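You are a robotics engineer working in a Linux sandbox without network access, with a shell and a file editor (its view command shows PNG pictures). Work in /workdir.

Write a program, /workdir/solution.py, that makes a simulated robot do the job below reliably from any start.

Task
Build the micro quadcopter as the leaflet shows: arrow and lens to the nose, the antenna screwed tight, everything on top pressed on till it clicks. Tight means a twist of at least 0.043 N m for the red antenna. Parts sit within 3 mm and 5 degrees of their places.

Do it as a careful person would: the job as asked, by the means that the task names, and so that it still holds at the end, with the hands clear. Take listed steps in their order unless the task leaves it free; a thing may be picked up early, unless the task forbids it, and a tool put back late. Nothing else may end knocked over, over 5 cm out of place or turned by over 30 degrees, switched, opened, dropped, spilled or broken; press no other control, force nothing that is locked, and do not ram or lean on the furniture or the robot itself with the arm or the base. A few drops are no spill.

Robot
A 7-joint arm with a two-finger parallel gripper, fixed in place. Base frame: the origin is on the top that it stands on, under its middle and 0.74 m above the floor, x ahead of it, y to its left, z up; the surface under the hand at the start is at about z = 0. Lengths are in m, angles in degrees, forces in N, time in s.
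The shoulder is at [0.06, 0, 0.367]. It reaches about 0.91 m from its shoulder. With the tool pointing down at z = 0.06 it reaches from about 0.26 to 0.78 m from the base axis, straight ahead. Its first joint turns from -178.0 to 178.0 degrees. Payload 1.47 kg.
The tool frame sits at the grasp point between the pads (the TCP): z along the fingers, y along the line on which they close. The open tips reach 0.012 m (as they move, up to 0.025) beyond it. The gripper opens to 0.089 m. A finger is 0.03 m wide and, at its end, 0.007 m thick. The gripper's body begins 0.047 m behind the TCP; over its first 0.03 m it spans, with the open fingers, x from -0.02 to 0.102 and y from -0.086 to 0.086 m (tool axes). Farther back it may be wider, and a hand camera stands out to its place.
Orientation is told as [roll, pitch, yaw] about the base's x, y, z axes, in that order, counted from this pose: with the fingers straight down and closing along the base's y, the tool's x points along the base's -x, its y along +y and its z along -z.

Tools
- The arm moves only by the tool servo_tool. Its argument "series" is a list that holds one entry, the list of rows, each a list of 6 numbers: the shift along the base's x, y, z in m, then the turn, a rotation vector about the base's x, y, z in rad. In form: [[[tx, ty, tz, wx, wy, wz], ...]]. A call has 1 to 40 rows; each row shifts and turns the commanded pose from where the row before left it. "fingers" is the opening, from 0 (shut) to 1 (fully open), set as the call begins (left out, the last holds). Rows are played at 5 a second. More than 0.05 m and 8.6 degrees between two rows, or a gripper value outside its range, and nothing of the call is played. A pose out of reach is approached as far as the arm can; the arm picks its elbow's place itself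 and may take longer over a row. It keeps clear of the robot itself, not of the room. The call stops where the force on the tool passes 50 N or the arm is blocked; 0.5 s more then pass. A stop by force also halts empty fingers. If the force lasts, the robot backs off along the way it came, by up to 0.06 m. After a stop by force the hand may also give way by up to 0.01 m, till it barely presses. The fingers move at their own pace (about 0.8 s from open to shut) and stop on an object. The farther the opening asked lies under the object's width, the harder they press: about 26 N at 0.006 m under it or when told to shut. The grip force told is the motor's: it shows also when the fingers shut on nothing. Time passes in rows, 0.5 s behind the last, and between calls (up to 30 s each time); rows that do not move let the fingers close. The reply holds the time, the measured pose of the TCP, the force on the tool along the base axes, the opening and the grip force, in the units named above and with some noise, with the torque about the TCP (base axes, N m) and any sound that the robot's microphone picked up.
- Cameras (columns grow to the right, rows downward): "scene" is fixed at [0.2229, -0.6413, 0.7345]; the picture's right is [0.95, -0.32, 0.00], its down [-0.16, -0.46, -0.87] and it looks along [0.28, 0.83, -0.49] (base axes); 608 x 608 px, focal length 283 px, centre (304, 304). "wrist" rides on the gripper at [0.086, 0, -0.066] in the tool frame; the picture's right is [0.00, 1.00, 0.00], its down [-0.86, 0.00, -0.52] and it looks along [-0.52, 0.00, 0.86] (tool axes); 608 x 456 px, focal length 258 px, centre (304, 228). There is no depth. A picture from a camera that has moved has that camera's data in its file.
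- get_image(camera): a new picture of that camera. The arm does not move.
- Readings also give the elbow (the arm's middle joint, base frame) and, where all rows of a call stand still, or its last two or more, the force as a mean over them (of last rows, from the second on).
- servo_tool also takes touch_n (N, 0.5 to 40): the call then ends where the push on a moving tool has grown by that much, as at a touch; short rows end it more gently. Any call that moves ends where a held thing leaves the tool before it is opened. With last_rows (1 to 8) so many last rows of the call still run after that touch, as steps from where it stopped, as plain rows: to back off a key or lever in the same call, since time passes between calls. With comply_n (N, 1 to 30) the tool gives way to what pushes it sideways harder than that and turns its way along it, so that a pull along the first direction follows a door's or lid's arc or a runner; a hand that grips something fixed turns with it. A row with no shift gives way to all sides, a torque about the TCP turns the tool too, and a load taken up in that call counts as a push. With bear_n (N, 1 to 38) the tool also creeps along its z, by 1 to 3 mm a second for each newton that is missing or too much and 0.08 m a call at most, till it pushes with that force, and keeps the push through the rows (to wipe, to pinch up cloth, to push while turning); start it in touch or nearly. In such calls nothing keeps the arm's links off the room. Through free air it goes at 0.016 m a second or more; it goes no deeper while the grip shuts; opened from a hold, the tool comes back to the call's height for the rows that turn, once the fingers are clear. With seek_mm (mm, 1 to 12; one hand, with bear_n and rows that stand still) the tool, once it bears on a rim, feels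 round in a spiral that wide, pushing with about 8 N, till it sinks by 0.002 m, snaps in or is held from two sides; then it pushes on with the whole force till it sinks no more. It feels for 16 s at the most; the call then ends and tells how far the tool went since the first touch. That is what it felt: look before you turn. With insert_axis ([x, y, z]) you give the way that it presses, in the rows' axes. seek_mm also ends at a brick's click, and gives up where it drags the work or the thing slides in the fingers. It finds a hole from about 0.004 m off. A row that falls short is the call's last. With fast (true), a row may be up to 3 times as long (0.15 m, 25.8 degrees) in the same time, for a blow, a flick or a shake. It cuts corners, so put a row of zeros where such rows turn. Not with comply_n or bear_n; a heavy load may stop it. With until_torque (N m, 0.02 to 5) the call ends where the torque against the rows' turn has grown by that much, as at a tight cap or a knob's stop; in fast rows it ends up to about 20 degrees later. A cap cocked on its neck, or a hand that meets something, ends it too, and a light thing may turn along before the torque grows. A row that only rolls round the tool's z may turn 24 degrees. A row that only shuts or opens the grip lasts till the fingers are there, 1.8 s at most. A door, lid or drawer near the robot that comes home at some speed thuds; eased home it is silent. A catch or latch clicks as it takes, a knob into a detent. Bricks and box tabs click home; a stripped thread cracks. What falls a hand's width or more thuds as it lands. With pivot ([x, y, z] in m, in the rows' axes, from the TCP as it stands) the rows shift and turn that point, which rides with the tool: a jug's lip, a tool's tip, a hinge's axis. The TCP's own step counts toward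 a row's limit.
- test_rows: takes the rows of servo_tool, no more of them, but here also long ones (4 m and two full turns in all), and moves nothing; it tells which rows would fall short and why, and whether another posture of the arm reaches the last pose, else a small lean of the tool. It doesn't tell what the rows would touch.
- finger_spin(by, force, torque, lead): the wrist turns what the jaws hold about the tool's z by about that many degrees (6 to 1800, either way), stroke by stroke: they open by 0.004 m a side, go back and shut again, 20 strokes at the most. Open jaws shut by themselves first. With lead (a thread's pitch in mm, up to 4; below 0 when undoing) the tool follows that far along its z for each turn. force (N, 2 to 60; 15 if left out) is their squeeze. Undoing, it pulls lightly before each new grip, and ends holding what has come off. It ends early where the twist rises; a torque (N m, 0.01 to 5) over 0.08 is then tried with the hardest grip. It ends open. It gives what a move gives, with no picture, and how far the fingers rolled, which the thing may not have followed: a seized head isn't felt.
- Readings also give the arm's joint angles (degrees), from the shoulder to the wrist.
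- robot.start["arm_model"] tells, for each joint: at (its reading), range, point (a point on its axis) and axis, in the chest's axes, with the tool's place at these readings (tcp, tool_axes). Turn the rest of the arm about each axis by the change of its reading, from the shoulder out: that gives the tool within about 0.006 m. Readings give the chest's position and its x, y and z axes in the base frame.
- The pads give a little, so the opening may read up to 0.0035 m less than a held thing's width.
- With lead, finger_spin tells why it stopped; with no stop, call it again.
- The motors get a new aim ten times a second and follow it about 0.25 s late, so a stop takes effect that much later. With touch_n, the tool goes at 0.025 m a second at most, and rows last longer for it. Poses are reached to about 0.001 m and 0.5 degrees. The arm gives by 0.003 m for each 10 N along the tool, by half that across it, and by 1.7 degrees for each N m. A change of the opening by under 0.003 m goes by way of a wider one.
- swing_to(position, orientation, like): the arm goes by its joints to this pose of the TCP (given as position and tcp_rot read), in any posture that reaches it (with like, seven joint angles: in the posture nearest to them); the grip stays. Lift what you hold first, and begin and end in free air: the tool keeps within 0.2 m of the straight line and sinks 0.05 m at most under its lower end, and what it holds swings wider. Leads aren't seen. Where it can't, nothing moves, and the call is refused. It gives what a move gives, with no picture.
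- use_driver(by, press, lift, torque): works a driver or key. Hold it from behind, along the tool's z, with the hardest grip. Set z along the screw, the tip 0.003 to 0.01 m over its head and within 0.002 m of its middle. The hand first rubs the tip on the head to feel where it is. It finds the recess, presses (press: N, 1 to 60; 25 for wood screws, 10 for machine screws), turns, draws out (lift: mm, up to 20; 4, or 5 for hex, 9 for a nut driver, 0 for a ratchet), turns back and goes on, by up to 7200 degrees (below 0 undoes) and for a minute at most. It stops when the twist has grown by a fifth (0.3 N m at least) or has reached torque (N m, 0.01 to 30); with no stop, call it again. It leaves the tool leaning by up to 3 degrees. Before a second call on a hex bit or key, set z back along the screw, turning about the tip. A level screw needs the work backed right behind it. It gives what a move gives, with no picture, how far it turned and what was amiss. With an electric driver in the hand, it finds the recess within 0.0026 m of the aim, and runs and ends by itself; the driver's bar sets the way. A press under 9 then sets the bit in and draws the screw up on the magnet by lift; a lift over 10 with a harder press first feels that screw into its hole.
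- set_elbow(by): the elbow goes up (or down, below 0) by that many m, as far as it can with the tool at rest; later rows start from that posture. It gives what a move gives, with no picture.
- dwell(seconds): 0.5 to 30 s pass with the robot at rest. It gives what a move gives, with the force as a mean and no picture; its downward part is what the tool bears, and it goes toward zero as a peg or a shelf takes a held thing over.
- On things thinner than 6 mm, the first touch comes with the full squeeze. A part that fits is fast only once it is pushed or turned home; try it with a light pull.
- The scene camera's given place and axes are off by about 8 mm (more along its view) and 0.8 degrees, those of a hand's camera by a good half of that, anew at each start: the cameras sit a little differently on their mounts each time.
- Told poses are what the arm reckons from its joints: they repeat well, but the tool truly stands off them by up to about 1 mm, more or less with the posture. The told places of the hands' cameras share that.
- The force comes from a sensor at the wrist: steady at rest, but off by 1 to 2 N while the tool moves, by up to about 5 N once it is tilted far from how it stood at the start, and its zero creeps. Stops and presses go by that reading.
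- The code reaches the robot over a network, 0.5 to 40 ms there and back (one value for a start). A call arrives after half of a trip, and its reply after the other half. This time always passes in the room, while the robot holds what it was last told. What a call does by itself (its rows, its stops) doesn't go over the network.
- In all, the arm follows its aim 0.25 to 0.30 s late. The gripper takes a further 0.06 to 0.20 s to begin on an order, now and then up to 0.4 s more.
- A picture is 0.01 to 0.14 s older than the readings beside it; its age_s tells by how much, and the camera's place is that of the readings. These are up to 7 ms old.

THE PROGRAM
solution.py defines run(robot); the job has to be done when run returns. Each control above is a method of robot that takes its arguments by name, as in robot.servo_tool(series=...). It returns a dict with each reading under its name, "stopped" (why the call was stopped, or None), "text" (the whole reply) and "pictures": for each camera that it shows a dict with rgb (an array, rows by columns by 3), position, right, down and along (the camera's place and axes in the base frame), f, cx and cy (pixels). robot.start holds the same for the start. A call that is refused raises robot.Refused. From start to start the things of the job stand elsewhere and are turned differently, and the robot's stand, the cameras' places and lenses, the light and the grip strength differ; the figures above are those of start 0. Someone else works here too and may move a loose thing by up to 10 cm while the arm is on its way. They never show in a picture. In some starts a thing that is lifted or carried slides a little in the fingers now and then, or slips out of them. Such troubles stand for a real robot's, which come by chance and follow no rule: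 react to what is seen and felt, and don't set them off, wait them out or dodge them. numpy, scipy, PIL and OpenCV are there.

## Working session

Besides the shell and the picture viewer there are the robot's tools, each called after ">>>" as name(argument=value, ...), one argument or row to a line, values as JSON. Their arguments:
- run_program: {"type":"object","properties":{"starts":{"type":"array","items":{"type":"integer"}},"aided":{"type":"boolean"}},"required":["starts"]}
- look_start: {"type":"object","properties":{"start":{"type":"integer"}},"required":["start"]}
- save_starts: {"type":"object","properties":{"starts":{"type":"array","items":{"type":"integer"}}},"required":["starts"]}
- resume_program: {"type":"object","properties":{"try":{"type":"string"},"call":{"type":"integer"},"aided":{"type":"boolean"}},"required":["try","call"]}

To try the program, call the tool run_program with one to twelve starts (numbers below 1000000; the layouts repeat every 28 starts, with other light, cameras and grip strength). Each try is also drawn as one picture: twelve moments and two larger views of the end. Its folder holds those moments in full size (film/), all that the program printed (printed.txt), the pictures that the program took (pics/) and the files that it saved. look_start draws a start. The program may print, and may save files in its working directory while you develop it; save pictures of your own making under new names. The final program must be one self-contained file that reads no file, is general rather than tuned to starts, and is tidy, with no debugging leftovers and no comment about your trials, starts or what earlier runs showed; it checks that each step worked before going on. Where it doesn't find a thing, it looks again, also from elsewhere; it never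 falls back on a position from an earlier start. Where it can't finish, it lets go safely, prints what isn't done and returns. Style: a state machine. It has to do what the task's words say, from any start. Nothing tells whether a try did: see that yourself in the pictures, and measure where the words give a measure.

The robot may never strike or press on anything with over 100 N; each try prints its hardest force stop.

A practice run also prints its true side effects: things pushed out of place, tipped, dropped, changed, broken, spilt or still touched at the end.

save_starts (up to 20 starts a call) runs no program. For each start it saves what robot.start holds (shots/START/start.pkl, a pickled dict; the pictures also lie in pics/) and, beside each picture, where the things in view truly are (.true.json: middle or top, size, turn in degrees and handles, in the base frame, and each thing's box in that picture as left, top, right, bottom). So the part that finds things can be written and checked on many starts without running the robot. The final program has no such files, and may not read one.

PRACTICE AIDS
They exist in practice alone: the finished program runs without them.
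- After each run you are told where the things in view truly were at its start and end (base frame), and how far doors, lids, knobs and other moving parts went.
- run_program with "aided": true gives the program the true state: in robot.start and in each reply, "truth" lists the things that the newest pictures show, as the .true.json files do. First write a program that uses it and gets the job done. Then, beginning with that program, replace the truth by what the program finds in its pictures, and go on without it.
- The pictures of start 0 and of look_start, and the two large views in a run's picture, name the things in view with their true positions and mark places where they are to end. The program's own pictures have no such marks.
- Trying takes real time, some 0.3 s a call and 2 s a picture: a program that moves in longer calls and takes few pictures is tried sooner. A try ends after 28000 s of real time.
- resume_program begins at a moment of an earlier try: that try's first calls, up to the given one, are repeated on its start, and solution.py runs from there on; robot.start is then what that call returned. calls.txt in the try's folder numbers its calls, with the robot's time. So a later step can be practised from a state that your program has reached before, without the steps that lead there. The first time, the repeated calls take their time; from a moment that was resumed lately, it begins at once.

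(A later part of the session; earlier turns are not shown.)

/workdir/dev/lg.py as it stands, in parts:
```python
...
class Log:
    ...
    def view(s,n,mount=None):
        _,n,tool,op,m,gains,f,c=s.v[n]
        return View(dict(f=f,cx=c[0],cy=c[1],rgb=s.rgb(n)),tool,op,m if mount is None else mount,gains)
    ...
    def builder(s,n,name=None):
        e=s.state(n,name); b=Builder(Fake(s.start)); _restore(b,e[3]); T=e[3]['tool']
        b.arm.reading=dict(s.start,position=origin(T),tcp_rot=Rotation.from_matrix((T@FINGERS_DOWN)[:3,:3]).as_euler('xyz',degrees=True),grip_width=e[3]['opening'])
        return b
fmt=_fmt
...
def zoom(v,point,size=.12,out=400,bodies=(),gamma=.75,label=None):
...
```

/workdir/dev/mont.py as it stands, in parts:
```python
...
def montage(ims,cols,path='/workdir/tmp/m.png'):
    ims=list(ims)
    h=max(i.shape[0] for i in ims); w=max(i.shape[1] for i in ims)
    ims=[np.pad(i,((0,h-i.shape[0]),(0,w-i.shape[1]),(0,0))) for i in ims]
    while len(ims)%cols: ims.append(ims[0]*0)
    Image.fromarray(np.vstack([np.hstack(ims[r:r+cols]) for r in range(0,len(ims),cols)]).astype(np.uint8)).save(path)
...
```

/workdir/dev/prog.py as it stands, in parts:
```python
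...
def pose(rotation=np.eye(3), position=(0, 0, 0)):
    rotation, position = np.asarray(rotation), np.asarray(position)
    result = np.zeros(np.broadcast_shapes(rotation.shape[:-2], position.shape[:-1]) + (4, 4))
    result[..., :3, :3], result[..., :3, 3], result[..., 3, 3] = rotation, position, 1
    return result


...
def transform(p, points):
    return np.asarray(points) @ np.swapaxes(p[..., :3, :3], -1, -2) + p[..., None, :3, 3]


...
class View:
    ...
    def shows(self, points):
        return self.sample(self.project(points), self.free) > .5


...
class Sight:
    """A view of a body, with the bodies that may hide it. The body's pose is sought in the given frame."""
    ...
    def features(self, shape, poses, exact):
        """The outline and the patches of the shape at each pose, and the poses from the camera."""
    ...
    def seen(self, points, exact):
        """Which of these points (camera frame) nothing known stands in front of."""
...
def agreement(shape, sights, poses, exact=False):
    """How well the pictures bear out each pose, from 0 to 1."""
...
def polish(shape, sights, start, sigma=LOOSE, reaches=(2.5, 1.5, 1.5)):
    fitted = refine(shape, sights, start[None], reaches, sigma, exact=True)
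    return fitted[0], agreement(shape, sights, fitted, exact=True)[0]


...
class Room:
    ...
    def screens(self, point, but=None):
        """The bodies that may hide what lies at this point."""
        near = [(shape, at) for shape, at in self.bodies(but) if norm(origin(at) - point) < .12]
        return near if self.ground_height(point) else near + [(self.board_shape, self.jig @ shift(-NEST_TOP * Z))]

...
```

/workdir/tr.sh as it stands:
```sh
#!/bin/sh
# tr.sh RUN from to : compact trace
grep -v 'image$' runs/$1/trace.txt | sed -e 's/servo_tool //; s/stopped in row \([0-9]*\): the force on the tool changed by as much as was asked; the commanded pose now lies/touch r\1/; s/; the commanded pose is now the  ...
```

```bash
cd /workdir && cat src/g_room.py
```

```text
# -------------------------------------------------------------------------------------------- room

BOARD_HALF, BOARD_TOP = np.array([.29, .14]), .018
NEST_HALF, NEST_TOP = np.array([.072, .069]), .026
LEAFLET_HALF, LEAFLET_HEIGHT = np.array([.21, .0965]), .265
ROBOT_BOXES = [((-.3, -.139, .066), (.146, .222, .104)), ((-.3, -.12, 0), (.11, .18, .1)),
               ((-.03, -.09, 0), (.15, .09, .45))]
CELL = .002
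PLANE = grid(np.arange(-260, 260) * CELL, np.arange(-200, 130) * CELL, [0]).reshape(520, -1, 3)
STRIP = PLANE[90:-90, 165:225]


def find_board(views):
    """The frame's rough pose, from the blue board that it stands on. Its tail is put away from the robot."""
    cell, cells = .006, np.arange(-150, 151)
    floor = grid(cells * cell, cells * cell, [BOARD_TOP]).reshape(len(cells), -1, 3)
    evidence = np.zeros(floor.shape[:2], np.float32)
    for view in views:
        rgb = cv2.GaussianBlur(view.rgb, (0, 0), 1)
        blueness = (rgb[..., 1:].mean(2) - rgb[..., 0]) / (rgb.mean(2) + 20)
        ahead = transform(inverse(view.camera), floor)[..., 2] > .05
        evidence += ahead * view.sample(view.project(floor), ramp(blueness, .04, .1) - ramp(-blueness, .12, .2) / 2)
    best, found = -np.inf, None
    for heading in turn(Z, np.arange(0, 180, 3)):
        local = abs(floor[90:-90, 90:-90] @ heading[:3, :3])[..., :2]
        beyond = (local - BOARD_HALF).max(-1)
        stencil = np.where(beyond < 0, 1. * (local.max(-1) > .06), -1. * (beyond < .03))
        response = cv2.filter2D(evidence, -1, stencil, borderType=cv2.BORDER_CONSTANT)
        if response.max() > best:
            best, found = response.max(), shift(floor.reshape(-1, 3)[response.argmax()]) @ heading
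    facing = found[:3, 1] @ origin(found) > 0
    return found @ shift((NEST_TOP - BOARD_TOP) * Z) @ turn(Z, 0 if facing else 180)


class Room:
    """The jig, the leaflet, the build as far as it has come, and the parts that lie about."""

    def __init__(self, frame):
        self.frame = self.jig = frame
        self.leaflet = frame @ shift((0, .27, -NEST_TOP))
        self.frame_shape = Shape(frame_shape())
        self.jig_shape = Shape(jig_shape())
        self.board_shape = Shape(painted('board', prism(grid([-1, 1], [-1, 1]) * BOARD_HALF, 0, BOARD_TOP) / MM))
        self.built, self.loose, self.dismissed = [], [], []

    def ground(self, points, widen=0.):
        """Distance from the table, the board and the floor of the nest."""
        local = transform(inverse(self.jig), points)
        slabs = [box_distance(local, (*(-half - widen), -1), (*(half + widen), top - NEST_TOP))
                 for half, top in ((BOARD_HALF, BOARD_TOP), (NEST_HALF, NEST_TOP))]
        return np.minimum.reduce([points[..., 2], *slabs])

    def ground_height(self, points):
        local = abs(transform(inverse(self.jig), points))[..., :2]
        return np.select([(local < NEST_HALF).all(-1), (local < BOARD_HALF).all(-1)], [NEST_TOP, BOARD_TOP], 0)

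    def backdrop(self, points):
        """Distance from the leaflet and the wall behind it."""
        x, y, z = np.moveaxis(abs(transform(inverse(self.leaflet), points)), -1, 0)
        slope = .94 * (y - LEAFLET_HALF[1] * (1 - z / LEAFLET_HEIGHT))
        leaflet = np.maximum(np.maximum(x - LEAFLET_HALF[0], z - LEAFLET_HEIGHT), slope) - .004
        return np.minimum(leaflet, .32 - transform(inverse(self.jig), points)[..., 1])

    def furniture(self, points):
        """Distance from the backdrop and the robot's own stand."""
        return np.minimum.reduce([self.backdrop(points), *[box_distance(points, *box) for box in ROBOT_BOXES]])

    def clearance(self, points):
        return np.minimum(self.ground(points, 1.5 * MM), self.furniture(points))

    def bodies(self, but=None):
        """The frame and the parts, seated or loose, as (shape, pose)."""
        parts = [(item.kind.shape, item.pose) for item in self.built + self.loose if item is not but]
        return [(self.frame_shape, self.frame), *parts]

    def screens(self, point, but=None):
        """The bodies that may hide what lies at this point."""
        near = [(shape, at) for shape, at in self.bodies(but) if norm(origin(at) - point) < .12]
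        return near if self.ground_height(point) else near + [(self.board_shape, self.jig @ shift(-NEST_TOP * Z))]

    def build(self):
        """The frame and the seated parts, as (shape, pose)."""
        return self.bodies()[:1 + len(self.built)]

    def move_frame(self, frame):
        for item in self.built:
            item.pose = frame @ inverse(self.frame) @ item.pose
        self.frame = frame

    def strays(self):
        """The loose parts that lie on the build, or in a ring."""
        return [item for item in self.loose
                if self.on_build(item.centre) or any(ring.encircles(item) for ring in self.loose)]

    def hindrance(self, blocked):
        """The nearest part that can be taken away from beside this one, or None.

        Of the seated parts only an empty duct comes off without disturbing the rest.
        """
        movable = [item for item in self.loose if item is not blocked]
        if blocked in self.strays():
            movable += [ring for ring in self.built if ring.kind.rim and not any(map(ring.encircles, self.built))]
        tree = KDTree(blocked.cloud)
        gaps = {item: tree.query(item.cloud)[0].min() + .02 * item.trouble for item in movable}
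        return min((item for item in gaps if gaps[item] < .05), key=gaps.get, default=None)

    def obstacles(self, but=None):
        """Points on everything small. A row: place, and the gap to keep from it."""
        gaps = [MM, MM] + [MM if item in self.built else 2 * MM if item.near else 6 * MM
                           for item in self.built + self.loose if item is not but]
        return np.vstack([np.c_[transform(at, shape.cloud), np.full(len(shape.cloud), gap)]
                          for (shape, at), gap in zip([(self.jig_shape, self.jig)] + self.bodies(but), gaps)])

    def perch(self, turned=0):
        """A pose of the tool high over the frame, its camera's side turned from pointing away from the robot."""
        centre = origin(self.frame)
        return shift([*centre[:2], .34]) @ turn(Z, azimuth(centre) + 180 + turned) @ FINGERS_DOWN

    def in_sight(self, eye, point):
        return self.furniture(np.linspace(eye, point, 30)[:-1]).min() > -.004

    def find_frame(self, view):
        """Fits the frame near where it is thought to be; returns how well it matched."""
        self.frame, score = locate(self.frame_shape, Sight(view), self.frame, FLAT)
        self.jig = self.frame
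        return score

    def fit_frame(self, near, wide):
        """Fits the frame, either way round, and the camera's mount. Returns the mount and the worst near match."""
        sights = [Sight(view) for view in near + wide if view.shows(origin(self.frame)[None])[0]]
        self.jig, mount = calibrate(self.frame_shape, sights, self.frame)
        for view in near + wide:
            view.mount = mount
        fits = [(frame, min(agreement(self.frame_shape, [Sight(view)], frame[None], True)[0] for view in near))
                for frame in self.jig @ turn(Z, [0, 180])]
        self.frame, score = best_fit(fits)
        return mount, score

    def follow_frame(self, views):
        """Moves the frame to where the pictures show it, if it has shifted. Returns whether they show it."""
        shape, sights = self.frame_shape, [Sight(view, self.build()[1:]) for view in views]
        offsets = np.linspace(-.024, .024, 7)
        poses = shift(grid(offsets, offsets, [0]))[:, None] @ self.frame @ turn(Z, np.arange(-20, 21, 10))
        poses = refine(shape, sights, poses.reshape(-1, 4, 4), (8, 6, 4, 3, 2), LEVEL)
        poses = distinct(poses, agreement(shape, sights, poses), 4, 3)
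        frame, score = best_fit(polish(shape, sights, p) for p in poses)
        unmoved = agreement(shape, sights, self.frame[None], True)[0]
        if score > max(unmoved + .08, MATCH - .1):
            self.move_frame(frame)
            return True
        return unmoved > MATCH / 2

    def find_leaflet(self, views):
        """Fits the leaflet's face by the paper along its foot and its sides."""
        def border(inset):
            x, up = LEAFLET_HALF[0] - inset, np.linspace(.05, .6, 20)
            face = np.vstack([grid(np.linspace(-x, x, 60), [inset / LEAFLET_HEIGHT]), grid([-x, x], up)])
            return np.c_[face[:, 0], LEAFLET_HALF[1] * (face[:, 1] - 1), LEAFLET_HEIGHT * face[:, 1]]

        papers = [likeness(view.rgb, COLOURS.index('white')) for view in views]
        self.leaflet = self.jig @ shift((0, .27, -NEST_TOP))
        for size, inset in ((.012, .01), (.003, .005)):
            trials = size * grid(np.arange(-12, 13), np.arange(-4, 5), [0])
            poses = (self.leaflet @ shift(trials)[:, None] @ turn(Z, np.arange(-4, 5) * size * 200)).reshape(-1, 4, 4)
            score = 0
            for view, paper in zip(views, papers):
                inner, outer = (view.project(transform(poses, border(side * inset))) for side in (1, -1))
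                shown = view.sample(inner, view.free) * view.sample(outer, view.free)
                score += (shown * (view.sample(inner, paper) - view.sample(outer, paper))).sum(1)
            self.leaflet = poses[score.argmax()]

    def blobs(self, kind, view):
        """Yields the points of a plane over the ground, with how far each is amid a patch of the kind's colour."""
        patch = kind.shape.patch(kind.colour)
        size = np.clip(.75 * np.sqrt(patch[:, :2].var(0).sum()), .006, .016) / CELL
        floor = transform(self.jig, PLANE)
        floor[..., 2] = self.ground_height(floor)
        for height in {.01, max(.01, patch[:, 2].mean().round(2))}:
            pixels = view.project(floor + height * Z)
            colour = likeness(view.sample(pixels), COLOURS.index(kind.colour)) ** 2 * view.sample(pixels, view.free)
            _, labels, boxes, _ = cv2.connectedComponentsWithStats(np.uint8(colour > .3))
            broad = (boxes[:, 2:4].max(1) * CELL > 2.6 * kind.shape.radius + .01)[labels] & (labels > 0)
            colour *= np.where(cv2.dilate(np.uint8(broad), np.ones((7, 7))), .15, 1)
            amid, around = (cv2.GaussianBlur(colour, (0, 0), blur) for blur in (size, 2.5 * size))
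            yield floor + height * Z, amid - around

    def rings(self, kind, view):
        """Yields the points of planes, with how far each is the centre of a bright rim like the kind's.

        The planes are those of a rim over the table, over the board, and leaning on each edge of the board.
        """
        off_rim = norm(grid(*[np.arange(-20, 21) * CELL] * 2), axis=1).reshape(41, 41) - kind.rim
        sharp, soft = (np.exp(-.5 * (off_rim / width) ** 2) for width in (.002, .007))
        ridges = ramp(cv2.morphologyEx(view.rgb.mean(2), cv2.MORPH_TOPHAT, np.ones((7, 7))), 4, 25)
        ridges = cv2.GaussianBlur(ridges * likeness(view.rgb, COLOURS.index(kind.colour)) * view.free, (0, 0), .8)
        board = self.jig @ shift((BOARD_TOP - NEST_TOP) * Z)
        slopes = [(board @ turn(Z, 90 * side) @ shift(-BOARD_HALF[1 - side % 2] * Y) @ turn(X, 27), STRIP)
                  for side in range(4)]
        for base, plane in [(board @ shift(-BOARD_TOP * Z), PLANE), (board, PLANE), *slopes]:
            points = transform(base, plane + kind.shape.corners[:, 2].max() * Z)
            flat = view.sample(view.project(points), ridges)
            yield points, 3 * (cv2.filter2D(flat, -1, sharp / sharp.sum() - soft / soft.sum()) - .1)

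    def spots(self, kind, views):
        """Places where a picture may show a part of this kind, the likeliest first."""
        found = []
        for view in views:
            for points, strength in chain(self.rings(kind, view) if kind.rim else (), self.blobs(kind, view)):
                strength *= np.where(self.on_build(points), .3, 1)
                strength *= ramp(view.camera[2, 3] / norm(points - origin(view.camera), axis=-1), .45, .7)
                peaks = (strength >= cv2.dilate(strength, np.ones((11, 11)))) & (strength > .015)
                found += [spot for spot in zip(strength[peaks], points[peaks])
                          if self.in_sight(origin(view.camera), spot[1])]
        return [point for _, point in sorted(found, key=lambda spot: -spot[0])]

    def on_build(self, points):
        return (abs((points - origin(self.frame)) @ self.frame[:3, :2]) < (.085, .08)).all(-1)

    def implausible(self, shape, poses):
        """A penalty for poses that sink into the ground or float above it; on the build a part may lie higher."""
        gap = self.ground(transform(poses, shape.cloud[::3])).min(-1)
        off = np.where(self.on_build(origin(poses @ shift(shape.middle))), -gap, abs(gap))
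        return .15 * ramp(off, .001, .005) + .3 * ramp(-gap, .006, .02)

    def unfounded(self, shape, at):
        """A penalty for a pose over the build that is a seated part's, sinks into the build or rests on nothing."""
        cloud, centre = transform(at, shape.cloud), origin(at @ shift(shape.middle))
        if not self.on_build(centre):
            return 0
        if any(item.kind.shape is shape and norm(item.centre - centre) < .008 for item in self.built):
            return 1
        solid = [(self.jig_shape, self.jig)] + self.build()
        gaps = np.min([self.ground(cloud)] + [body.distance(transform(inverse(p), cloud)) for body, p in solid], 0)
        return .25 * max(ramp(gaps.min(), .002, .005), ramp((gaps < -MM).mean(), .02, .06))

    def laid_flat(self, kind, rough):
        """The pose in which the part would lie flat on the ground, if rough is near one."""
        ups = np.array(kind.rests) @ rough[:3, :3].T
        up, centre = ups[ups[:, 2].argmax()], origin(rough @ shift(kind.shape.middle))
        flat = shift(centre) @ align(up, Z) @ shift(-centre) @ rough
        points = transform(flat, kind.shape.corners)
        gap = (points[:, 2] - self.ground_height(points)).min()
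        return shift(-gap * Z) @ flat if angle_between(up, Z) < 13 and abs(gap) < .006 else None

    def settle(self, kind, sights, fit):
        """Lays a fitted part flat unless that matches the pictures clearly worse."""
        flat = self.laid_flat(kind, fit[0])
        if flat is not None:
            flat, score = polish(kind.shape, sights, flat, FLAT)
            if score > fit[1] - .04:
                return flat, score
        return fit

    def sights(self, views, point, but=None):
        """The views that show this point, the nearest first."""
        views = [v for v in views if v.shows(point[None])[0] and self.in_sight(origin(v.camera), point)]
        return [Sight(v, self.screens(point, but)) for v in sorted(views, key=lambda v: norm(origin(v.camera) - point))]

    def lying_at(self, kind, point):
        """The poses in which a part may lie flat on the ground under point."""
        spins = turn(Z, np.arange(0, 360 / kind.symmetry, 30))
        poses = np.concatenate([spins @ align(rest, Z) for rest in kind.rests]) @ shift(-kind.shape.middle)
        heights = self.ground_height(point) - transform(poses, kind.shape.corners)[..., 2].min(1)
        return shift(point * (1, 1, 0) + np.outer(heights, Z)) @ poses

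    def identify(self, kind, sights, point, earlier=()):
        """How a part of this kind may lie near point, perhaps as it did earlier: (pose, score), the best first."""
        if not sights:
            return [(shift(point), 0)]
        likely = np.array([*self.lying_at(kind, point), *earlier])
        fits = search(kind, sights, point, likely, partial(self.implausible, kind.shape))
        top = max(score for _, score in fits)
        fits = [self.settle(kind, sights, fit) if fit[1] > max(top - .15, .2) else fit for fit in fits]
        fits = read_label(kind.shape, sights, [(p, score - self.unfounded(kind.shape, p)) for p, score in fits])
        fits.sort(key=lambda fit: -fit[1])
        penalty = .35 * blending(kind.shape, kind.colour, sights, fits[0][0])
        return [(fitted, score - penalty) for fitted, score in fits]

    def doubt(self, item):
        """A penalty for a part seen from afar: in an odd attitude, in the furniture, or where there was none."""
        upright = (np.array(item.kind.rests) @ item.pose[:3, :3].T)[:, 2].max()
        mistakes = sum(other.kind is item.kind and norm(other.centre - item.centre) < .03 for other in self.dismissed)
        return .15 * ((upright < .75) + mistakes) + (self.furniture(item.centre[None])[0] < -.004)

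    def discover(self, kind, count, views):
        """Adds parts of this kind that the views show to the loose ones, until count are known."""
        apart_by = max(kind.shape.radius * .9, .02)
        known = [item.centre for item in self.loose if item.kind is kind]
        missing, found = count - len(known), []
        known += [item.centre for item in self.built if item.kind is kind]
        tried, limit = list(known), len(known) + len(self.dismissed) + 2 * count + 6
        for point in self.spots(kind, views) if missing > 0 else []:
            sights = self.sights(views, point)[:2]
            if not sights or any(norm((point - other)[:2]) < apart_by for other in tried):
                continue
            item = Item(kind, *self.identify(kind, sights, point)[0], near=False)
            item.score -= self.doubt(item)
            tried.append(point)
            if item.score > MATCH - .1 and all(norm(item.centre - other) > apart_by / 2 for other in known):
                found.append(item)
                known.append(item.centre)
                tried.append(item.centre)
            if sum(item.score > MATCH + .1 for item in found) >= missing or len(tried) > limit + len(found):
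                break
        self.loose += sorted(found, key=lambda item: -item.score)[:max(missing, 0)]

    def dismiss(self, item):
        self.loose.remove(item)
        self.dismissed.append(item)

    def refresh(self, views, target):
        """Measures the parts around target anew, and drops those that are gone."""
        for item in [i for i in self.loose if i is not target and norm(i.centre - target.centre) < .12]:
            sights = self.sights(views, item.centre, item)
            if len(sights) < 2:
                continue
            fit = self.settle(item.kind, sights, polish(item.kind.shape, sights, item.pose, reaches=(4, 2.5, 1.5)))
            if fit[1] < MATCH + .15:
                fit = self.identify(item.kind, sights, item.centre, [item.pose])[0]
            if fit[1] > MATCH - .1:
                (item.pose, item.score), item.near = fit, True
            else:
                self.loose.remove(item)

    def confirm(self, item, view, earlier):
        """Whether a last picture shows the part where it was measured. If so, it adds to the measurement."""
        shape, hiding = item.kind.shape, self.screens(item.centre, but=item)
        if view.shows(item.cloud).mean() < .3:
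            return True
        fitted, score = polish(shape, [Sight(view, hiding=hiding)], item.pose, (.001, .001, .0005, .01, .01, .03))
        if score < MATCH - .1 or apart(fitted @ shift(shape.middle), item.pose @ shift(shape.middle))[0] > .003:
            return False
        sights = [Sight(v, hiding=hiding) for v in (view, *earlier)]
        item.pose = self.settle(item.kind, sights, polish(shape, sights, item.pose))[0]
        return True

    def on_seat(self, item, views, clicked):
        """Whether the pictures show the part at its pose, which is its seat. A click makes up for a poor sight."""
        sights = [Sight(view, hiding=self.bodies(but=item)) for view in views]
        fitted, score = polish(item.kind.shape, sights, item.pose, (.0005, .0005, .003, .02, .02, .05), (4, 3, 2, 1.5))
        off, turned = apart(fitted, item.pose)
        return score > MATCH - .15 * clicked and off < (.004 if clicked else .002) and turned < 5 + 3 * clicked
```

```bash
cd /workdir && ./tr.sh 035_start98 365 402 220; cat tmp/f2.py; cat dev/lg.py
```

```text
  #365 t=596.0 11 p=[0.4242,0.3219,0.0988] rot=[-0.1,-0.1,-179.9] F=[-0.7,-0.6,0.4] w=0.0119 g=22.1 j=[34,26,7,125,-6,29,46]
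  hold moved 0.07 turned 0.3 score 0.65 part (424.6,321.8,70.7) tilt 0.4 yaw -179.8
  frame (475.1,279.4,26.0) tilt 0.0 yaw -0.1
  #367 t=597.3 3 {touch_n: 3} p=[0.4252,0.321,0.0881] rot=[-0.5,0.1,-179.9] F=[-0.6,-0.4,0.2] w=0.0119 g=21.8 j=[34,28,7,125,-6,27,46]
  #368 t=599.2 7 {touch_n: 3} p=[0.4244,0.3212,0.081] rot=[-0.1,0.5,179.6] F=[-0.5,-0.6,0.3] w=0.0119 g=21.9 j=[35,29,6,125,-7,26,47]
  #369 t=600.0 1 p=[0.4242,0.3215,0.0811] rot=[-0.2,0.5,179.6] F=[-0.5,-0.6,0.2] w=0.0119 g=21.8 j=[35,29,6,125,-7,26,47]
  #370 t=600.8 1 p=[0.4244,0.3215,0.0803] rot=[-0.2,0.5,179.6] F=[-0.6,-0.4,0.8] w=0.0119 g=21.7 j=[35,29,6,125,-7,26,47]
  #371 t=601.5 1 p=[0.4242,0.3215,0.0793] rot=[-0.2,0.4,179.6] F=[-1.0,-0.7,0.9] w=0.0119 g=21.4 j=[35,29,6,125,-7,26,47] HEARD snap
  pressed clicked=True height -0.1
  #372 t=603.0 1 {fingers: 0.207} p=[0.4242,0.3215,0.0793] rot=[-0.2,0.4,179.6] F=[-0.6,-0.4,0.2] w=0.018 g=0.0 j=[35,29,6,125,-7,26,47]
  #373 t=604.5 5 p=[0.4243,0.3211,0.1194] rot=[-0.2,0.4,179.6] F=[-0.4,-0.4,0.1] w=0.018 g=0.0 j=[34,23,7,125,-6,31,46]
== check #373 t=604.5 tries=0 built=10 green propeller (424.9,321.5,51.2) tilt 0.2 yaw 179.7 score 0.84
  on_seat True clicked=True score 0.74 off (0.0,0.2,0.6) tilt 0.5 yaw -0.2
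== choose #374 t=604.5 tries=0 built=11 
== inspect #374 t=604.5 tries=0 built=11 green propeller (424.9,199.0,18.1) tilt 0.0 yaw -171.1 score 0.83
  #376 t=607.3 6 {fingers: 1.0} p=[0.4326,0.1956,0.1111] rot=[-0.1,-0.3,-179.9] F=[-0.6,-0.4,0.1] w=0.0887 g=0.0 j=[22,16,5,139,-3,26,30]
  #379 t=611.6 18 {fingers: 1.0} p=[0.4182,0.193,0.1113] rot=[0.1,-0.1,60.0] F=[-0.6,-0.6,0.3] w=0.0887 g=0.0 j=[44,14,-14,142,9,24,142]
== grip #380 t=611.6 tries=0 built=11 green propeller (424.9,199.0,18.1) tilt 0.0 yaw -171.1 score 0.82
  grip_for 0.8s direct=True w=11.4 open=27.4 lean=10 slant=10 heading=71 at=[ 0.   8.3 35.1]
  #381 t=614.4 1 {fingers: 0.308} p=[0.4181,0.193,0.1112] rot=[0.1,-0.1,60.1] F=[-0.6,-0.7,0.2] w=0.0267 g=0.0 j=[44,14,-14,142,9,24,142]
  #383 t=621.2 31 p=[0.4264,0.1895,0.0926] rot=[0.0,-10.0,-81.2] F=[-0.7,-0.5,0.1] w=0.0267 g=0.1 j=[16,20,13,136,-28,30,-45]
  confirm False (424.9,199.0,18.1) tilt 0.0 yaw -171.1
  !! grip: the green propeller has been moved
== choose #384 t=621.2 tries=1 built=11 green propeller (424.9,199.0,18.1) tilt 0.0 yaw -171.1 score 0.82
== inspect #384 t=621.2 tries=1 built=11 green propeller (424.9,199.0,18.1) tilt 0.0 yaw -171.1 score 0.82
  #386 t=625.2 16 {fingers: 1.0} p=[0.4342,0.1959,0.1121] rot=[-0.1,0.1,180.0] F=[-0.6,-0.2,0.3] w=0.0887 g=0.0 j=[23,16,4,139,-3,25,30]
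  #389 t=629.5 18 {fingers: 1.0} p=[0.4185,0.192,0.1121] rot=[0.1,0.1,60.0] F=[-0.7,-0.3,0.4] w=0.0887 g=0.0 j=[44,14,-15,142,9,25,142]
== grip #390 t=629.5 tries=1 built=11 green propeller (425.2,199.0,18.1) tilt 0.0 yaw -171.0 score 0.84
  grip_for 1.0s direct=True w=11.4 open=27.4 lean=10 slant=10 heading=71 at=[ 0.   8.3 35.1]
  #391 t=632.3 1 {fingers: 0.308} p=[0.4183,0.1919,0.112] rot=[0.1,0.1,60.0] F=[-0.5,-0.2,0.4] w=0.0273 g=0.0 j=[44,14,-15,142,9,25,142]
  #393 t=639.1 31 p=[0.427,0.1916,0.0931] rot=[0.2,-9.9,-81.0] F=[-0.6,-0.5,0.1] w=0.0273 g=0.0 j=[17,20,12,136,-28,30,-46]
  confirm False (425.2,199.0,18.1) tilt 0.0 yaw -171.0
  !! grip: the green propeller has been moved
== choose #394 t=639.1 tries=2 built=11 green propeller (425.2,199.0,18.1) tilt 0.0 yaw -171.0 score 0.84
== inspect #394 t=639.1 tries=2 built=11 green propeller (425.2,199.0,18.1) tilt 0.0 yaw -171.0 score 0.84
  #396 t=643.1 16 {fingers: 1.0} p=[0.4342,0.1961,0.1121] rot=[0.0,0.2,179.9] F=[-0.6,-0.3,0.5] w=0.0887 g=0.1 j=[24,16,4,139,-2,25,30]
  #399 t=647.4 18 {fingers: 1.0} p=[0.4188,0.1922,0.1122] rot=[0.0,-0.3,60.0] F=[-0.7,-0.4,0.4] w=0.0887 g=0.1 j=[45,14,-16,142,10,24,141]
== grip #400 t=647.4 tries=2 built=11 green propeller (425.0,199.1,18.1) tilt 0.0 yaw -171.1 score 0.84
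  grip_for 1.1s direct=True w=11.4 open=27.4 lean=10 slant=10 heading=71 at=[ 0.   8.3 35.1]
  #401 t=650.3 1 {fingers: 0.308} p=[0.4188,0.1926,0.1121] rot=[0.0,0.2,60.1] F=[-0.7,-0.5,0.4] w=0.0275 g=0.0 j=[45,14,-16,142,9,25,142]
import sys; sys.path.insert(0,'/workdir/dev')
from lg import *
ims=[]
for a in sys.argv[1:]:
    name,ns=a.split(':'); L=Log(name)
    for n in map(int,ns.split(',')):
        n=min(k for k in L.v if k>=n); v=L.view(n); B=L.builder(n-1)
        held=v.opening<.07 and L.state(n-1)[1] in('seat','set_down') or any(e[0]=='hold' and e[1]==n for e in L.e)
        p=origin(v.tool@shift(.015*Z)) if held or B.item is None else B.item.centre
        ims.append(zoom(v,p,.11,450,label=str(n),gamma=.6))
montage(ims,cols=4)
import sys,time,pickle,glob,re; sys.path.insert(0,'/workdir/dev')
import importlib, prog
from prog import *
from mont import montage
from off import overlay, text
from PIL import Image
exec(open('/workdir/dev/trace.py').read())
np.set_printoptions(precision=2,suppress=True,linewidth=160)
class Fake:
    Refused=type('Refused',(Exception,),{})
    def __init__(s,start): s.start=start
    def test_rows(s,**k): return {}
class Log:
    def __init__(s,name):
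        s.dir=sorted(glob.glob(f'/workdir/runs/{name}'))[0]; s.e=[]
        with open(s.dir+'/log.pkl','rb') as f:
            while True:
                try: s.e.append(pickle.load(f))
                except EOFError: break
        s.start=s.e[0][1]
        s.v={e[1]:e for e in s.e if e[0]=='view'}
        s.states=[e for e in s.e if e[0]=='state']
        fs=sorted(glob.glob(s.dir+'/pics/*_wrist.png'),key=lambda f:int(f.split('/')[-1].split('_')[0]))
        s.files=dict(zip(list(s.v)[::-1],fs[::-1]))
    def rgb(s,n): return np.array(Image.open(s.files[n]).convert('RGB'))
    def view(s,n,mount=None):
        _,n,tool,op,m,gains,f,c=s.v[n]
        return View(dict(f=f,cx=c[0],cy=c[1],rgb=s.rgb(n)),tool,op,m if mount is None else mount,gains)
    def views(s,a,b,mount=None): return [s.view(n,mount) for n in s.v if a<=n<=b]
    def state(s,n,name=None):
        return [e for e in s.states if e[2]<=n and (name is None or e[1]==name)][-1]
    def builder(s,n,name=None):
        e=s.state(n,name); b=Builder(Fake(s.start)); _restore(b,e[3]); T=e[3]['tool']
        b.arm.reading=dict(s.start,position=origin(T),tcp_rot=Rotation.from_matrix((T@FINGERS_DOWN)[:3,:3]).as_euler('xyz',degrees=True),grip_width=e[3]['opening'])
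        return b
fmt=_fmt
def whole(v,bodies=(),scale=1,gamma=.75,label=None):
    im=cv2.resize((255*np.clip(v.rgb/255.,0,1)**gamma).astype(np.uint8),None,fx=scale,fy=scale,interpolation=cv2.INTER_CUBIC)
    for shape,T in bodies:
        o,_,local=Sight(v).features(shape,T[None],True); P=transform(local,o[...,:3])[0]
        for p in v.pixels(P[P[:,2]>.02])*scale: cv2.circle(im,(int(p[0]),int(p[1])),0,(255,0,255),-1)
    im=im[::-1,::-1].copy()
    return text(im,label) if label else im
def zoom(v,point,size=.12,out=400,bodies=(),gamma=.75,label=None):
    loc=transform(inverse(v.camera),np.array(point)[None])[0]; c=v.pixels(loc); w=size*v.focal/max(loc[2],.05); s=out/w
    A=np.array([[s,0,out/2-s*(c[0]-.5)],[0,s,out/2-s*(c[1]-.5)]])
    im=cv2.warpAffine(v.rgb,A,(out,out),flags=cv2.INTER_CUBIC); im=(255*np.clip(im/255.,0,1)**gamma).astype(np.uint8)
    for shape,T in bodies:
        o,_,local=Sight(v).features(shape,T[None],True); P=transform(local,o[...,:3])[0]
        for p in (v.pixels(P[P[:,2]>.02])-c)*s+out/2: cv2.circle(im,(int(round(p[0])),int(round(p[1]))),1,(255,0,255),-1)
    im=im[::-1,::-1].copy()
    return text(im,label) if label else im
def flat(v,T,cx,cy,size,z=0,out=600,step=.01,gamma=.75):
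    g=(np.arange(out)-out/2+.5)*size/out; Xg,Yg=np.meshgrid(g+cx,cy-g)
    P=transform(T,np.stack([Xg,Yg,Xg*0+z],-1)); im=v.sample(v.project(P),method=cv2.INTER_CUBIC)
    im=(255*np.clip(im/255.,0,1)**gamma).astype(np.uint8).copy()
    for x in np.arange(np.ceil((cx-size/2)/step),np.floor((cx+size/2)/step)+1)*step:
        for y in np.arange(np.ceil((cy-size/2)/step),np.floor((cy+size/2)/step)+1)*step:
            cv2.drawMarker(im,(int((x-cx)/size*out+out/2),int((cy-y)/size*out+out/2)),(255,0,255) if round(x/step)%5 or round(y/step)%5 else (0,255,0),cv2.MARKER_CROSS,3)
    return im
```

```bash
cd /workdir && cat src/c_vision.py src/d_search.py
```

```text
# -------------------------------------------------------------------------------------------- hand

FULL_OPENING = 0.0889
FINGERS_DOWN = pose(np.diag([-1., 1, -1]))


def fingertip(opening):
    """How far the fingertips reach beyond the TCP."""
    return np.sqrt(.055 ** 2 - (opening / 2 - .009) ** 2) - .03004


def finger_solids(opening):
    pad, tip = opening / MM / 2, fingertip(opening) / MM
    sections = [(15, pad, pad + 7, tip), (15, pad, pad + 12, tip - 38), (17, pad + 2, pad + 35, tip - 56),
                (19, 12, 72, -100)]
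    slices = [box(-x, x, inner, outer, z - .1, z) for x, inner, outer, z in sections]
    return [solid for pair in zip(slices, slices[1:]) for solid in mirrored(np.vstack(pair), Y)]


@lru_cache(maxsize=None)
def hand_model(opening_mm):
    """The hand as a shape in the tool's frame, and points along its edges."""
    camera = prism([(39, -60), (96, -60), (111, -80), (111, -128), (39, -128)], -51, 51)[:, [0, 2, 1]]
    knuckle = box(-21, 21, 45, 79 + opening_mm / 8, -100, min(opening_mm / 2 - 80, -45))
    shape = Shape(painted('black', *finger_solids(opening_mm * MM), *mirrored(knuckle, Y), camera,
                          box(-43, 43, -64, 64, -170, -72)))
    place, *_, solid = shape.edges
    return shape, np.vstack([shape.corners, place[solid < 2][::2], place[solid >= 2][::12]])


def hand(opening):
    return hand_model(round(opening / MM))


# ------------------------------------------------------------------------------------------ vision

class View:
    """One wrist picture, with its colours evened out. Its camera stands at tool @ mount."""

    def __init__(self, picture, tool, opening, mount, gains=1):
        self.tool, self.opening, self.mount = tool, opening, mount
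        self.focal, self.centre = picture['f'], np.array([picture['cx'], picture['cy']])
        rgb = picture['rgb'] * np.float32(gains)
        self.rgb = rgb * np.float32(125 / np.median(rgb[:len(rgb) * 2 // 3:4, ::4].max(-1)))

    @property
    def camera(self):
        return self.tool @ self.mount

    def pixels(self, local):
        return self.centre + self.focal * local[..., :2] / np.maximum(local[..., 2:], .01)

    def project(self, points):
        return self.pixels(transform(inverse(self.camera), points))

    def rays(self, pixels):
        local = np.concatenate([(pixels - self.centre) / self.focal, np.ones_like(pixels[..., :1])], -1)
        return unit(local @ self.camera[:3, :3].T)

    def sample(self, pixels, image=None, method=cv2.INTER_LINEAR):
        image = self.rgb if image is None else image
        at = (pixels - .5).astype(np.float32).reshape(-1, pixels.shape[-2], 2)
        values = [cv2.remap(image, at[k:k + 30000], None, method) for k in range(0, len(at), 30000)]
        return np.concatenate(values).reshape(pixels.shape[:-1] + image.shape[2:])

    @cached_property
    def free(self):
        """1 where the picture shows the room, 0 where it may show the hand."""
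        mask = np.zeros(self.rgb.shape[:2], np.uint8)
        mask[3:int(self.centre[1] + .62 * self.focal), 3:-3] = 1
        for solid in finger_solids(self.opening):
            corners = self.pixels(transform(inverse(self.mount), solid * MM))
            cv2.fillConvexPoly(mask, cv2.convexHull(corners.astype(np.int32)), 0)
        return cv2.erode(mask, np.ones((5, 5))).astype(np.float32)

    def shows(self, points):
        return self.sample(self.project(points), self.free) > .5


@dataclass
class Sight:
    """A view of a body, with the bodies that may hide it. The body's pose is sought in the given frame."""
    view: View
    hiding: list = field(default_factory=list)
    in_hand: bool = False
    frame: np.ndarray = field(default_factory=pose)

    @property
    def camera(self):
        return inverse(self.frame) @ self.view.camera

    def features(self, shape, poses, exact):
        """The outline and the patches of the shape at each pose, and the poses from the camera."""
        local = inverse(self.camera) @ poses
        eyes = origin(inverse(local))
        if not exact:
            return *shape.sketch(eyes), local
        count = 500 if shape.radius > .05 else 220
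        return shape.outline(eyes[0], count)[None], shape.patches(eyes[0], 150)[None], local

    def seen(self, points, exact):
        """Which of these points (camera frame) nothing known stands in front of."""
        pixels = self.view.pixels(points)
        seen = self.view.sample(pixels, self.view.free) > .5
        if self.in_hand:
            between_fingers = abs(transform(self.view.mount, points)[..., 1]) < self.view.opening / 2 + 2.5 * MM
            seen |= between_fingers & (abs(pixels - self.view.centre) < self.view.centre - 4).all(-1)
        for shape, at in self.hiding if exact else []:
            camera = inverse(at) @ self.camera
            rays = points[0] @ camera[:3, :3].T
            near = norm(np.cross(unit(rays), shape.middle - origin(camera)), axis=1) < shape.radius
            if near.any():
                seen[0, near] &= shape.cast(origin(camera), rays[near])[1] > .995
        return seen

    def match(self, outline, local, reach, exact):
        """Looks across each model edge for the picture's edge, up to reach pixels either way.

        Returns the points in the camera frame, the gradient of their pixel offsets, the offsets
        found, the strength of each edge (0 to 1) and which points are in sight.
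        """
        view = self.view
        points = transform(local, outline[..., :3])
        across = unit((outline[..., 3:6] @ np.swapaxes(local[:, :3, :3], 1, 2))[..., :2])
        step = max(reach / 6, .5 if exact else .75)
        gap = max(1, round(1.5 / step))
        half = int(np.ceil(reach / step))
        offsets = np.arange(-half - gap, half + gap + 1) * step
        lines = view.pixels(points)[..., None, :] + offsets[:, None] * across[..., None, :]
        if exact:
            along = across[..., None, ::-1] * (1, -1)
            rgb = sum(view.sample(lines + k * along, method=cv2.INTER_CUBIC) for k in (-1, 0, 1)) / 3
        else:
            rgb = view.sample(lines)
        inside = outline[..., 6:7].astype(int)
        own = likeness(rgb, inside)
        before, after = own[..., :-2 * gap], own[..., 2 * gap:]
        alike = outline[..., 7:8] == inside
        colour = np.where(alike, .8 * np.minimum(before, after), before * (1 - .7 * after))
        pale = (inside == COLOURS.index('white')) | (inside == COLOURS.index('shaded'))
        colour = np.where(pale, .3 + .7 * np.maximum(colour, .6 * before), colour)
        span = max(1, round(.9 / step))
        change = np.roll(rgb, -span, -2) - np.roll(rgb, span, -2)
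        change = np.sqrt(np.einsum('...i,...i', change, change))[..., gap:-gap]
        offsets = offsets[gap:-gap]
        strength = colour * change / (change + 14) * 1.25
        best = (strength * np.exp(-.5 * (offsets / reach) ** 2)).argmax(-1)[..., None]
        for _ in range(2 if exact else 0):
            best = np.clip(best, 1, 2 * half - 1)
            best = best - 1 + np.take_along_axis(change, best + [-1, 0, 1], -1).argmax(-1)[..., None]
        best = np.clip(best, 1, 2 * half - 1)
        a, b, c = np.moveaxis(np.take_along_axis(change, best + [-1, 0, 1], -1), -1, 0)
        found = offsets[best[..., 0]] + step * np.clip((c - a) / np.maximum(4 * b - 2 * a - 2 * c, 1e-3), -1, 1)
        slant = -(across * points[..., :2]).sum(-1, keepdims=True) / points[..., 2:]
        gradient = np.concatenate([across, slant], -1) * view.focal / points[..., 2:]
        strength = np.minimum(np.take_along_axis(strength, best, -1)[..., 0], 1)
        return points, gradient, found, strength, self.seen(points, exact)


# How far a fit may stray from its guess: along x, y, z (m) and about them (rad).
LOOSE = (.02, .02, .02, 1, 1, 1)
FLAT = (.02, .02, 1e-5, 1e-4, 1e-4, 1)
LEVEL = (.02, .02, .01, .02, .02, 1)
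STILL = (.0006, .0006, .0006, .02, .012, .1)
SLIDING = (.0006, .0006, .005, .02, .012, .1)
SWINGING = (.0006, .0006, .005, .02, .5, .3)


def robust_step(jacobian, offsets, weights, reach, drift, sigma):
    """The step that best explains the edge offsets, given the drift so far from a prior guess."""
    stiffness, step = 1 / np.square(sigma), np.zeros_like(drift)
    for spread in (reach, reach / 2, reach / 4):
        residual = offsets - np.einsum('nki,ni->nk', jacobian, step)
        weighted = np.swapaxes(jacobian * (weights / (1 + (residual / spread) ** 2))[..., None], 1, 2)
        step = np.linalg.solve(weighted @ jacobian + np.diag(stiffness),
                               weighted @ offsets[..., None] - (stiffness * drift)[..., None])[..., 0]
    return step


def pose_jacobian(camera, points, gradient, pivots):
    gradient = gradient @ camera[:3, :3].T
    return np.concatenate([gradient, np.cross(transform(camera, points) - pivots[:, None], gradient)], -1)


def refine(shape, sights, poses, reaches, sigma=LOOSE, exact=False):
    """Draws each of the poses toward the edges in the pictures; an exact fit takes a single pose."""
    start = poses = poses @ shift(shape.middle)
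    for reach in reaches:
        rows = []
        for sight in sights:
            outline, _, local = sight.features(shape, poses @ shift(-shape.middle), exact)
            points, gradient, found, strength, seen = sight.match(outline, local, reach, exact)
            weights = strength * seen * 150 / max(outline.shape[1], 1) / reach
            rows.append((pose_jacobian(sight.camera, points, gradient, origin(poses)), found, weights))
        rows = [np.concatenate(column, 1) for column in zip(*rows)]
        poses = advance(poses, robust_step(*rows, reach, difference(start, poses), sigma))
    return poses @ shift(-shape.middle)


def agreement(shape, sights, poses, exact=False):
    """How well the pictures bear out each pose, from 0 to 1."""
    total, weight = 0, 1e-6
    for sight in sights:
        outline, patches, local = sight.features(shape, poses, exact)
        _, _, found, strength, seen = sight.match(outline, local, 2, exact)
        edges = (strength * np.exp(-.5 * (found / (.8 if exact else 1.1)) ** 2) * seen).sum(1)
        points = transform(local, patches[..., :3])
        shown = sight.seen(points, exact)
        colours = likeness(sight.view.sample(sight.view.pixels(points)), patches[..., 3].astype(int))
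        share = seen.mean(1)
        total += share * (.6 * edges / (seen.sum(1) + 1) + .4 * (colours * shown).sum(1) / (shown.sum(1) + 1))
        weight += share
    return total / np.maximum(weight, .5)


def polish(shape, sights, start, sigma=LOOSE, reaches=(2.5, 1.5, 1.5)):
    fitted = refine(shape, sights, start[None], reaches, sigma, exact=True)
    return fitted[0], agreement(shape, sights, fitted, exact=True)[0]


def best_fit(fits):
    return max(fits, key=lambda fit: fit[1])


def locate(shape, sight, guess, sigma):
    """The best fit of a body that may stand a few cm beside the guess, with its score."""
    offsets = np.linspace(-.032, .032, 9)
    poses = refine(shape, [sight], shift(grid(offsets, offsets, [0])) @ guess, (8, 6, 4, 3, 2), sigma)
    poses = distinct(poses, agreement(shape, [sight], poses), 4)
    return best_fit(polish(shape, [sight], p, sigma) for p in poses)


def calibrate(shape, sights, start):
    """Fits the camera's mount together with the pose of a body that lies flat; returns both.

    The first rounds go by where each picture alone puts the body, the later ones by the edges.
    """
    mount = told = sights[0].view.mount
    body, alone = start, [locate(shape, sight, start, LEVEL) for sight in sights]
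    alone = [(inverse(sight.camera) @ fitted, score) for sight, (fitted, score) in zip(sights, alone)]
    for reach in (40, 20, 10, 4, 3, 2, 1.5, 1.5):
        rows = []
        for sight, (fitted, score) in zip(sights, alone):
            outline, _, local = sight.features(shape, body[None], True)
            points, gradient, found, strength, seen = sight.match(outline, local, reach, True)
            if reach > 5:
                found = (gradient * (transform(fitted, outline[..., :3]) - points)).sum(-1)
                strength = ramp(score, .3, .6)
            of_body = pose_jacobian(sight.camera, points, gradient, origin(body)[None])
            of_mount = -pose_jacobian(mount, points, gradient, origin(mount)[None])
            rows.append((np.concatenate([of_body, of_mount], -1), found, strength * seen / reach))
        rows = [np.concatenate(column, 1) for column in zip(*rows)]
        drift = np.r_[difference(start, body), difference(told, mount)][None]
        step = robust_step(*rows, reach, drift, FLAT + (.005,) * 3 + (.01,) * 3)[0]
        body, mount = advance(body, step[:6]), advance(mount, step[6:])
        for sight in sights:
            sight.view.mount = mount
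    return body, mount


def colour_centre(colour, sights, guess, radius):
    """The point near guess on which the pictures centre a patch of this colour."""
    point = guess
    disc = grid(*[np.linspace(-1, 1, 41)] * 2)
    disc = disc[norm(disc, axis=1) < 1]
    for _ in range(3):
        stiffness = np.diag([1e-3, 1e-3, .05])
        pull = stiffness @ guess
        for sight in sights:
            view, local = sight.view, transform(inverse(sight.camera), point[None])[0]
            pixels = view.pixels(local) + disc * radius * view.focal / max(local[2], .05)
            weights = likeness(view.sample(pixels), COLOURS.index(colour)) ** 2
            weights *= view.sample(pixels, view.free)
            if weights.mean() > .005:
                ray = unit(sight.camera[:3, :3] @ np.r_[weights @ pixels / weights.sum() - view.centre, view.focal])
                across = np.eye(3) - np.outer(ray, ray)
                stiffness, pull = stiffness + across, pull + across @ origin(sight.camera)
        point = np.linalg.solve(stiffness, pull)
    return point


def blending(shape, colour, sights, fitted):
    """How much of what lies just around a fitted body has the body's own colour."""
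    total, count = 0, 1
    for sight in sights:
        outline, _, local = sight.features(shape, fitted[None], True)
        outward = (outline[0, :, 3:6] * (outline[0, :, :3] - shape.middle)).sum(1)
        rim = outline[:, (outline[0, :, 7] == NOTHING) & (outward > .4 * outward.max(initial=0))]
        points = transform(local, rim[..., :3] + 3 * MM * rim[..., 3:6])
        if points.size:
            seen = sight.seen(points, True)
            alike = likeness(sight.view.sample(sight.view.pixels(points)), COLOURS.index(colour))
            total += (ramp(alike, .6, 1) * seen).sum()
            count += seen.sum()
    return total / count


def distinct(poses, scores, count, degrees=12):
    """The best of the poses, leaving out those that repeat a better one."""
    kept = []
    for k in np.argsort(-scores):
        twins = (np.einsum('nij,ij->n', poses[kept, :3, :3], poses[k, :3, :3]) > 1 + 2 * np.cos(np.radians(degrees)))
        if not (twins & (norm(origin(poses[kept]) - origin(poses[k]), axis=1) < 3 * MM)).any():
            kept.append(k)
        if len(kept) == count:
            break
    return poses[kept]


def turns_about_middle(shape, group):
    return shift(shape.middle) @ pose(Rotation.create_group(group).as_matrix()) @ shift(-shape.middle)


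def read_label(shape, sights, fits):
    """Tells the half turns of a labelled box apart, by how its label stands out from the blank end of that face."""
    label = shape.patch('label')
    if not len(label):
        return fits
    blank = label[label[:, 1] > MM - label[:, 1].min()] * (1, -1, 1)

    def evidence(at):
        total = weight = 0
        for sight in sights:
            view, local = sight.view, inverse(sight.camera) @ at
            facing = max(unit(origin(inverse(local)) - label.mean(0))[2], 0)
            inside, beside = (likeness(view.sample(view.pixels(transform(local, points))), COLOURS.index('label'))
                              for points in (label, blank))
            total, weight = total + facing ** 2 * (inside.mean() - beside.mean() - .3), weight + facing ** 2
        return total / max(weight, .5)

    return [(at, score + .3 * evidence(at)) for p, score in fits for at in p @ turns_about_middle(shape, 'D2')]


def search(kind, sights, guess, likely, implausible):
    """Finds a part in any attitude near guess, or at one of the likely poses. Returns (pose, score) pairs."""
    shape, patch = kind.shape, kind.shape.patch(kind.colour)
    centre = patch.mean(0)
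    point = colour_centre(kind.colour, sights, guess, norm(patch - centre, axis=1).max() + 6 * MM)
    tilts = np.array([align(Z, up) for up in [Z, -Z, *directions(36)]])
    poses = shift(point) @ (tilts[:, None] @ turn(Z, kind.spins)).reshape(-1, 4, 4) @ shift(-centre)
    scale = np.mean([s.view.focal / norm(origin(s.camera) - point) for s in sights])
    far = float(np.clip(.25 * shape.radius * scale, 4, 12))

    def narrow(poses, reaches, count, sigma=LOOSE):
        poses = refine(shape, sights, poses, reaches, sigma)
        return distinct(poses, agreement(shape, sights, poses) - implausible(poses), count)

    likely = narrow(likely, (far * .6, 4, 3, 2), 2, FLAT)
    poses = narrow(poses, (far, far * .7, 4), 30)
    poses = narrow(poses, (far * .6, 4, 3, 2), 6)
    twins = poses[0] @ turns_about_middle(shape, 'O')
    poses = narrow(np.concatenate([poses, twins]), (far * .6, 4, 3, 2), 4)
    fits = [polish(shape, sights, p) for p in [*poses, *likely]]
    return [(p, score - implausible(p[None])[0]) for p, score in fits]


def fit_in_hand(shape, view, hold):
    """Fits a held body, which may have slid down and swung about the pads. Returns its hold and a score."""
    closing = view.tool[:3, 1]
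    level = shift(origin(view.tool)) @ turn(Z, np.degrees(np.arctan2(-closing[0], closing[1])))
    sights, guess = [Sight(view, in_hand=True, frame=level)], inverse(level) @ view.tool @ hold
    middle = shift(shape.middle)
    pivot = origin(guess @ middle)
    fits = [polish(shape, sights, guess, STILL, (4, 3, 2, 1.5))]
    for sigma, swings in ((SLIDING, [0]), (SWINGING, [-25, 0, 25])):
        moves = shift(pivot - np.outer([0, .003, .007, .012], Z))[:, None] @ turn(Y, swings) @ shift(-pivot)
        poses = refine(shape, sights, moves.reshape(-1, 4, 4) @ guess, (10, 7, 5, 3), sigma)
        fits += [polish(shape, sights, p, sigma) for p in distinct(poses, agreement(shape, sights, poses), 2, 5)]

    def merit(fit):
        moved, turned = apart(guess @ middle, fit[0] @ middle)
        return fit[1] - .04 * ramp(moved, .001, .002) - .14 * ramp(turned, 1, 10)

    fitted, score = max(fits, key=merit)
    return inverse(view.tool) @ level @ fitted, score
```

```bash
cd /workdir && export OMP_NUM_THREADS=1 OPENBLAS_NUM_THREADS=1 && cat > tmp/m1.py <<'E'
import sys; sys.path.insert(0,'/workdir/dev')
from lg import *
L=Log('035_start98'); B=L.builder(381,'grip'); room=B.room; item=B.item
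print([k for k in L.v if 374<k<395])
v=L.view(384); shape=item.kind.shape
hiding=room.screens(item.centre,but=item)
print('shows',v.shows(item.cloud).mean())
s=Sight(v,hiding)
o,p,local=s.features(shape,item.pose[None],True)
pts=transform(local,o[...,:3]); print('seen',s.seen(pts,True).mean())
f,sc=polish(shape,[s],item.pose,(.001,.001,.0005,.01,.01,.03)); print(fmt(f),sc, agreement(shape,[s],item.pose[None],True))
montage([zoom(v,item.centre,.14,600,gamma=.6),zoom(v,item.centre,.14,600,[(shape,item.pose)],gamma=.6)],cols=2)
E
python tmp/m1.py
```

```text
[377, 380, 384, 387, 390, 394]
shows 1.0
seen 0.2631578947368421
(425.4,199.4,18.1) tilt 0.1 yaw -169.9 0.23185488945803293 [0.2]
```

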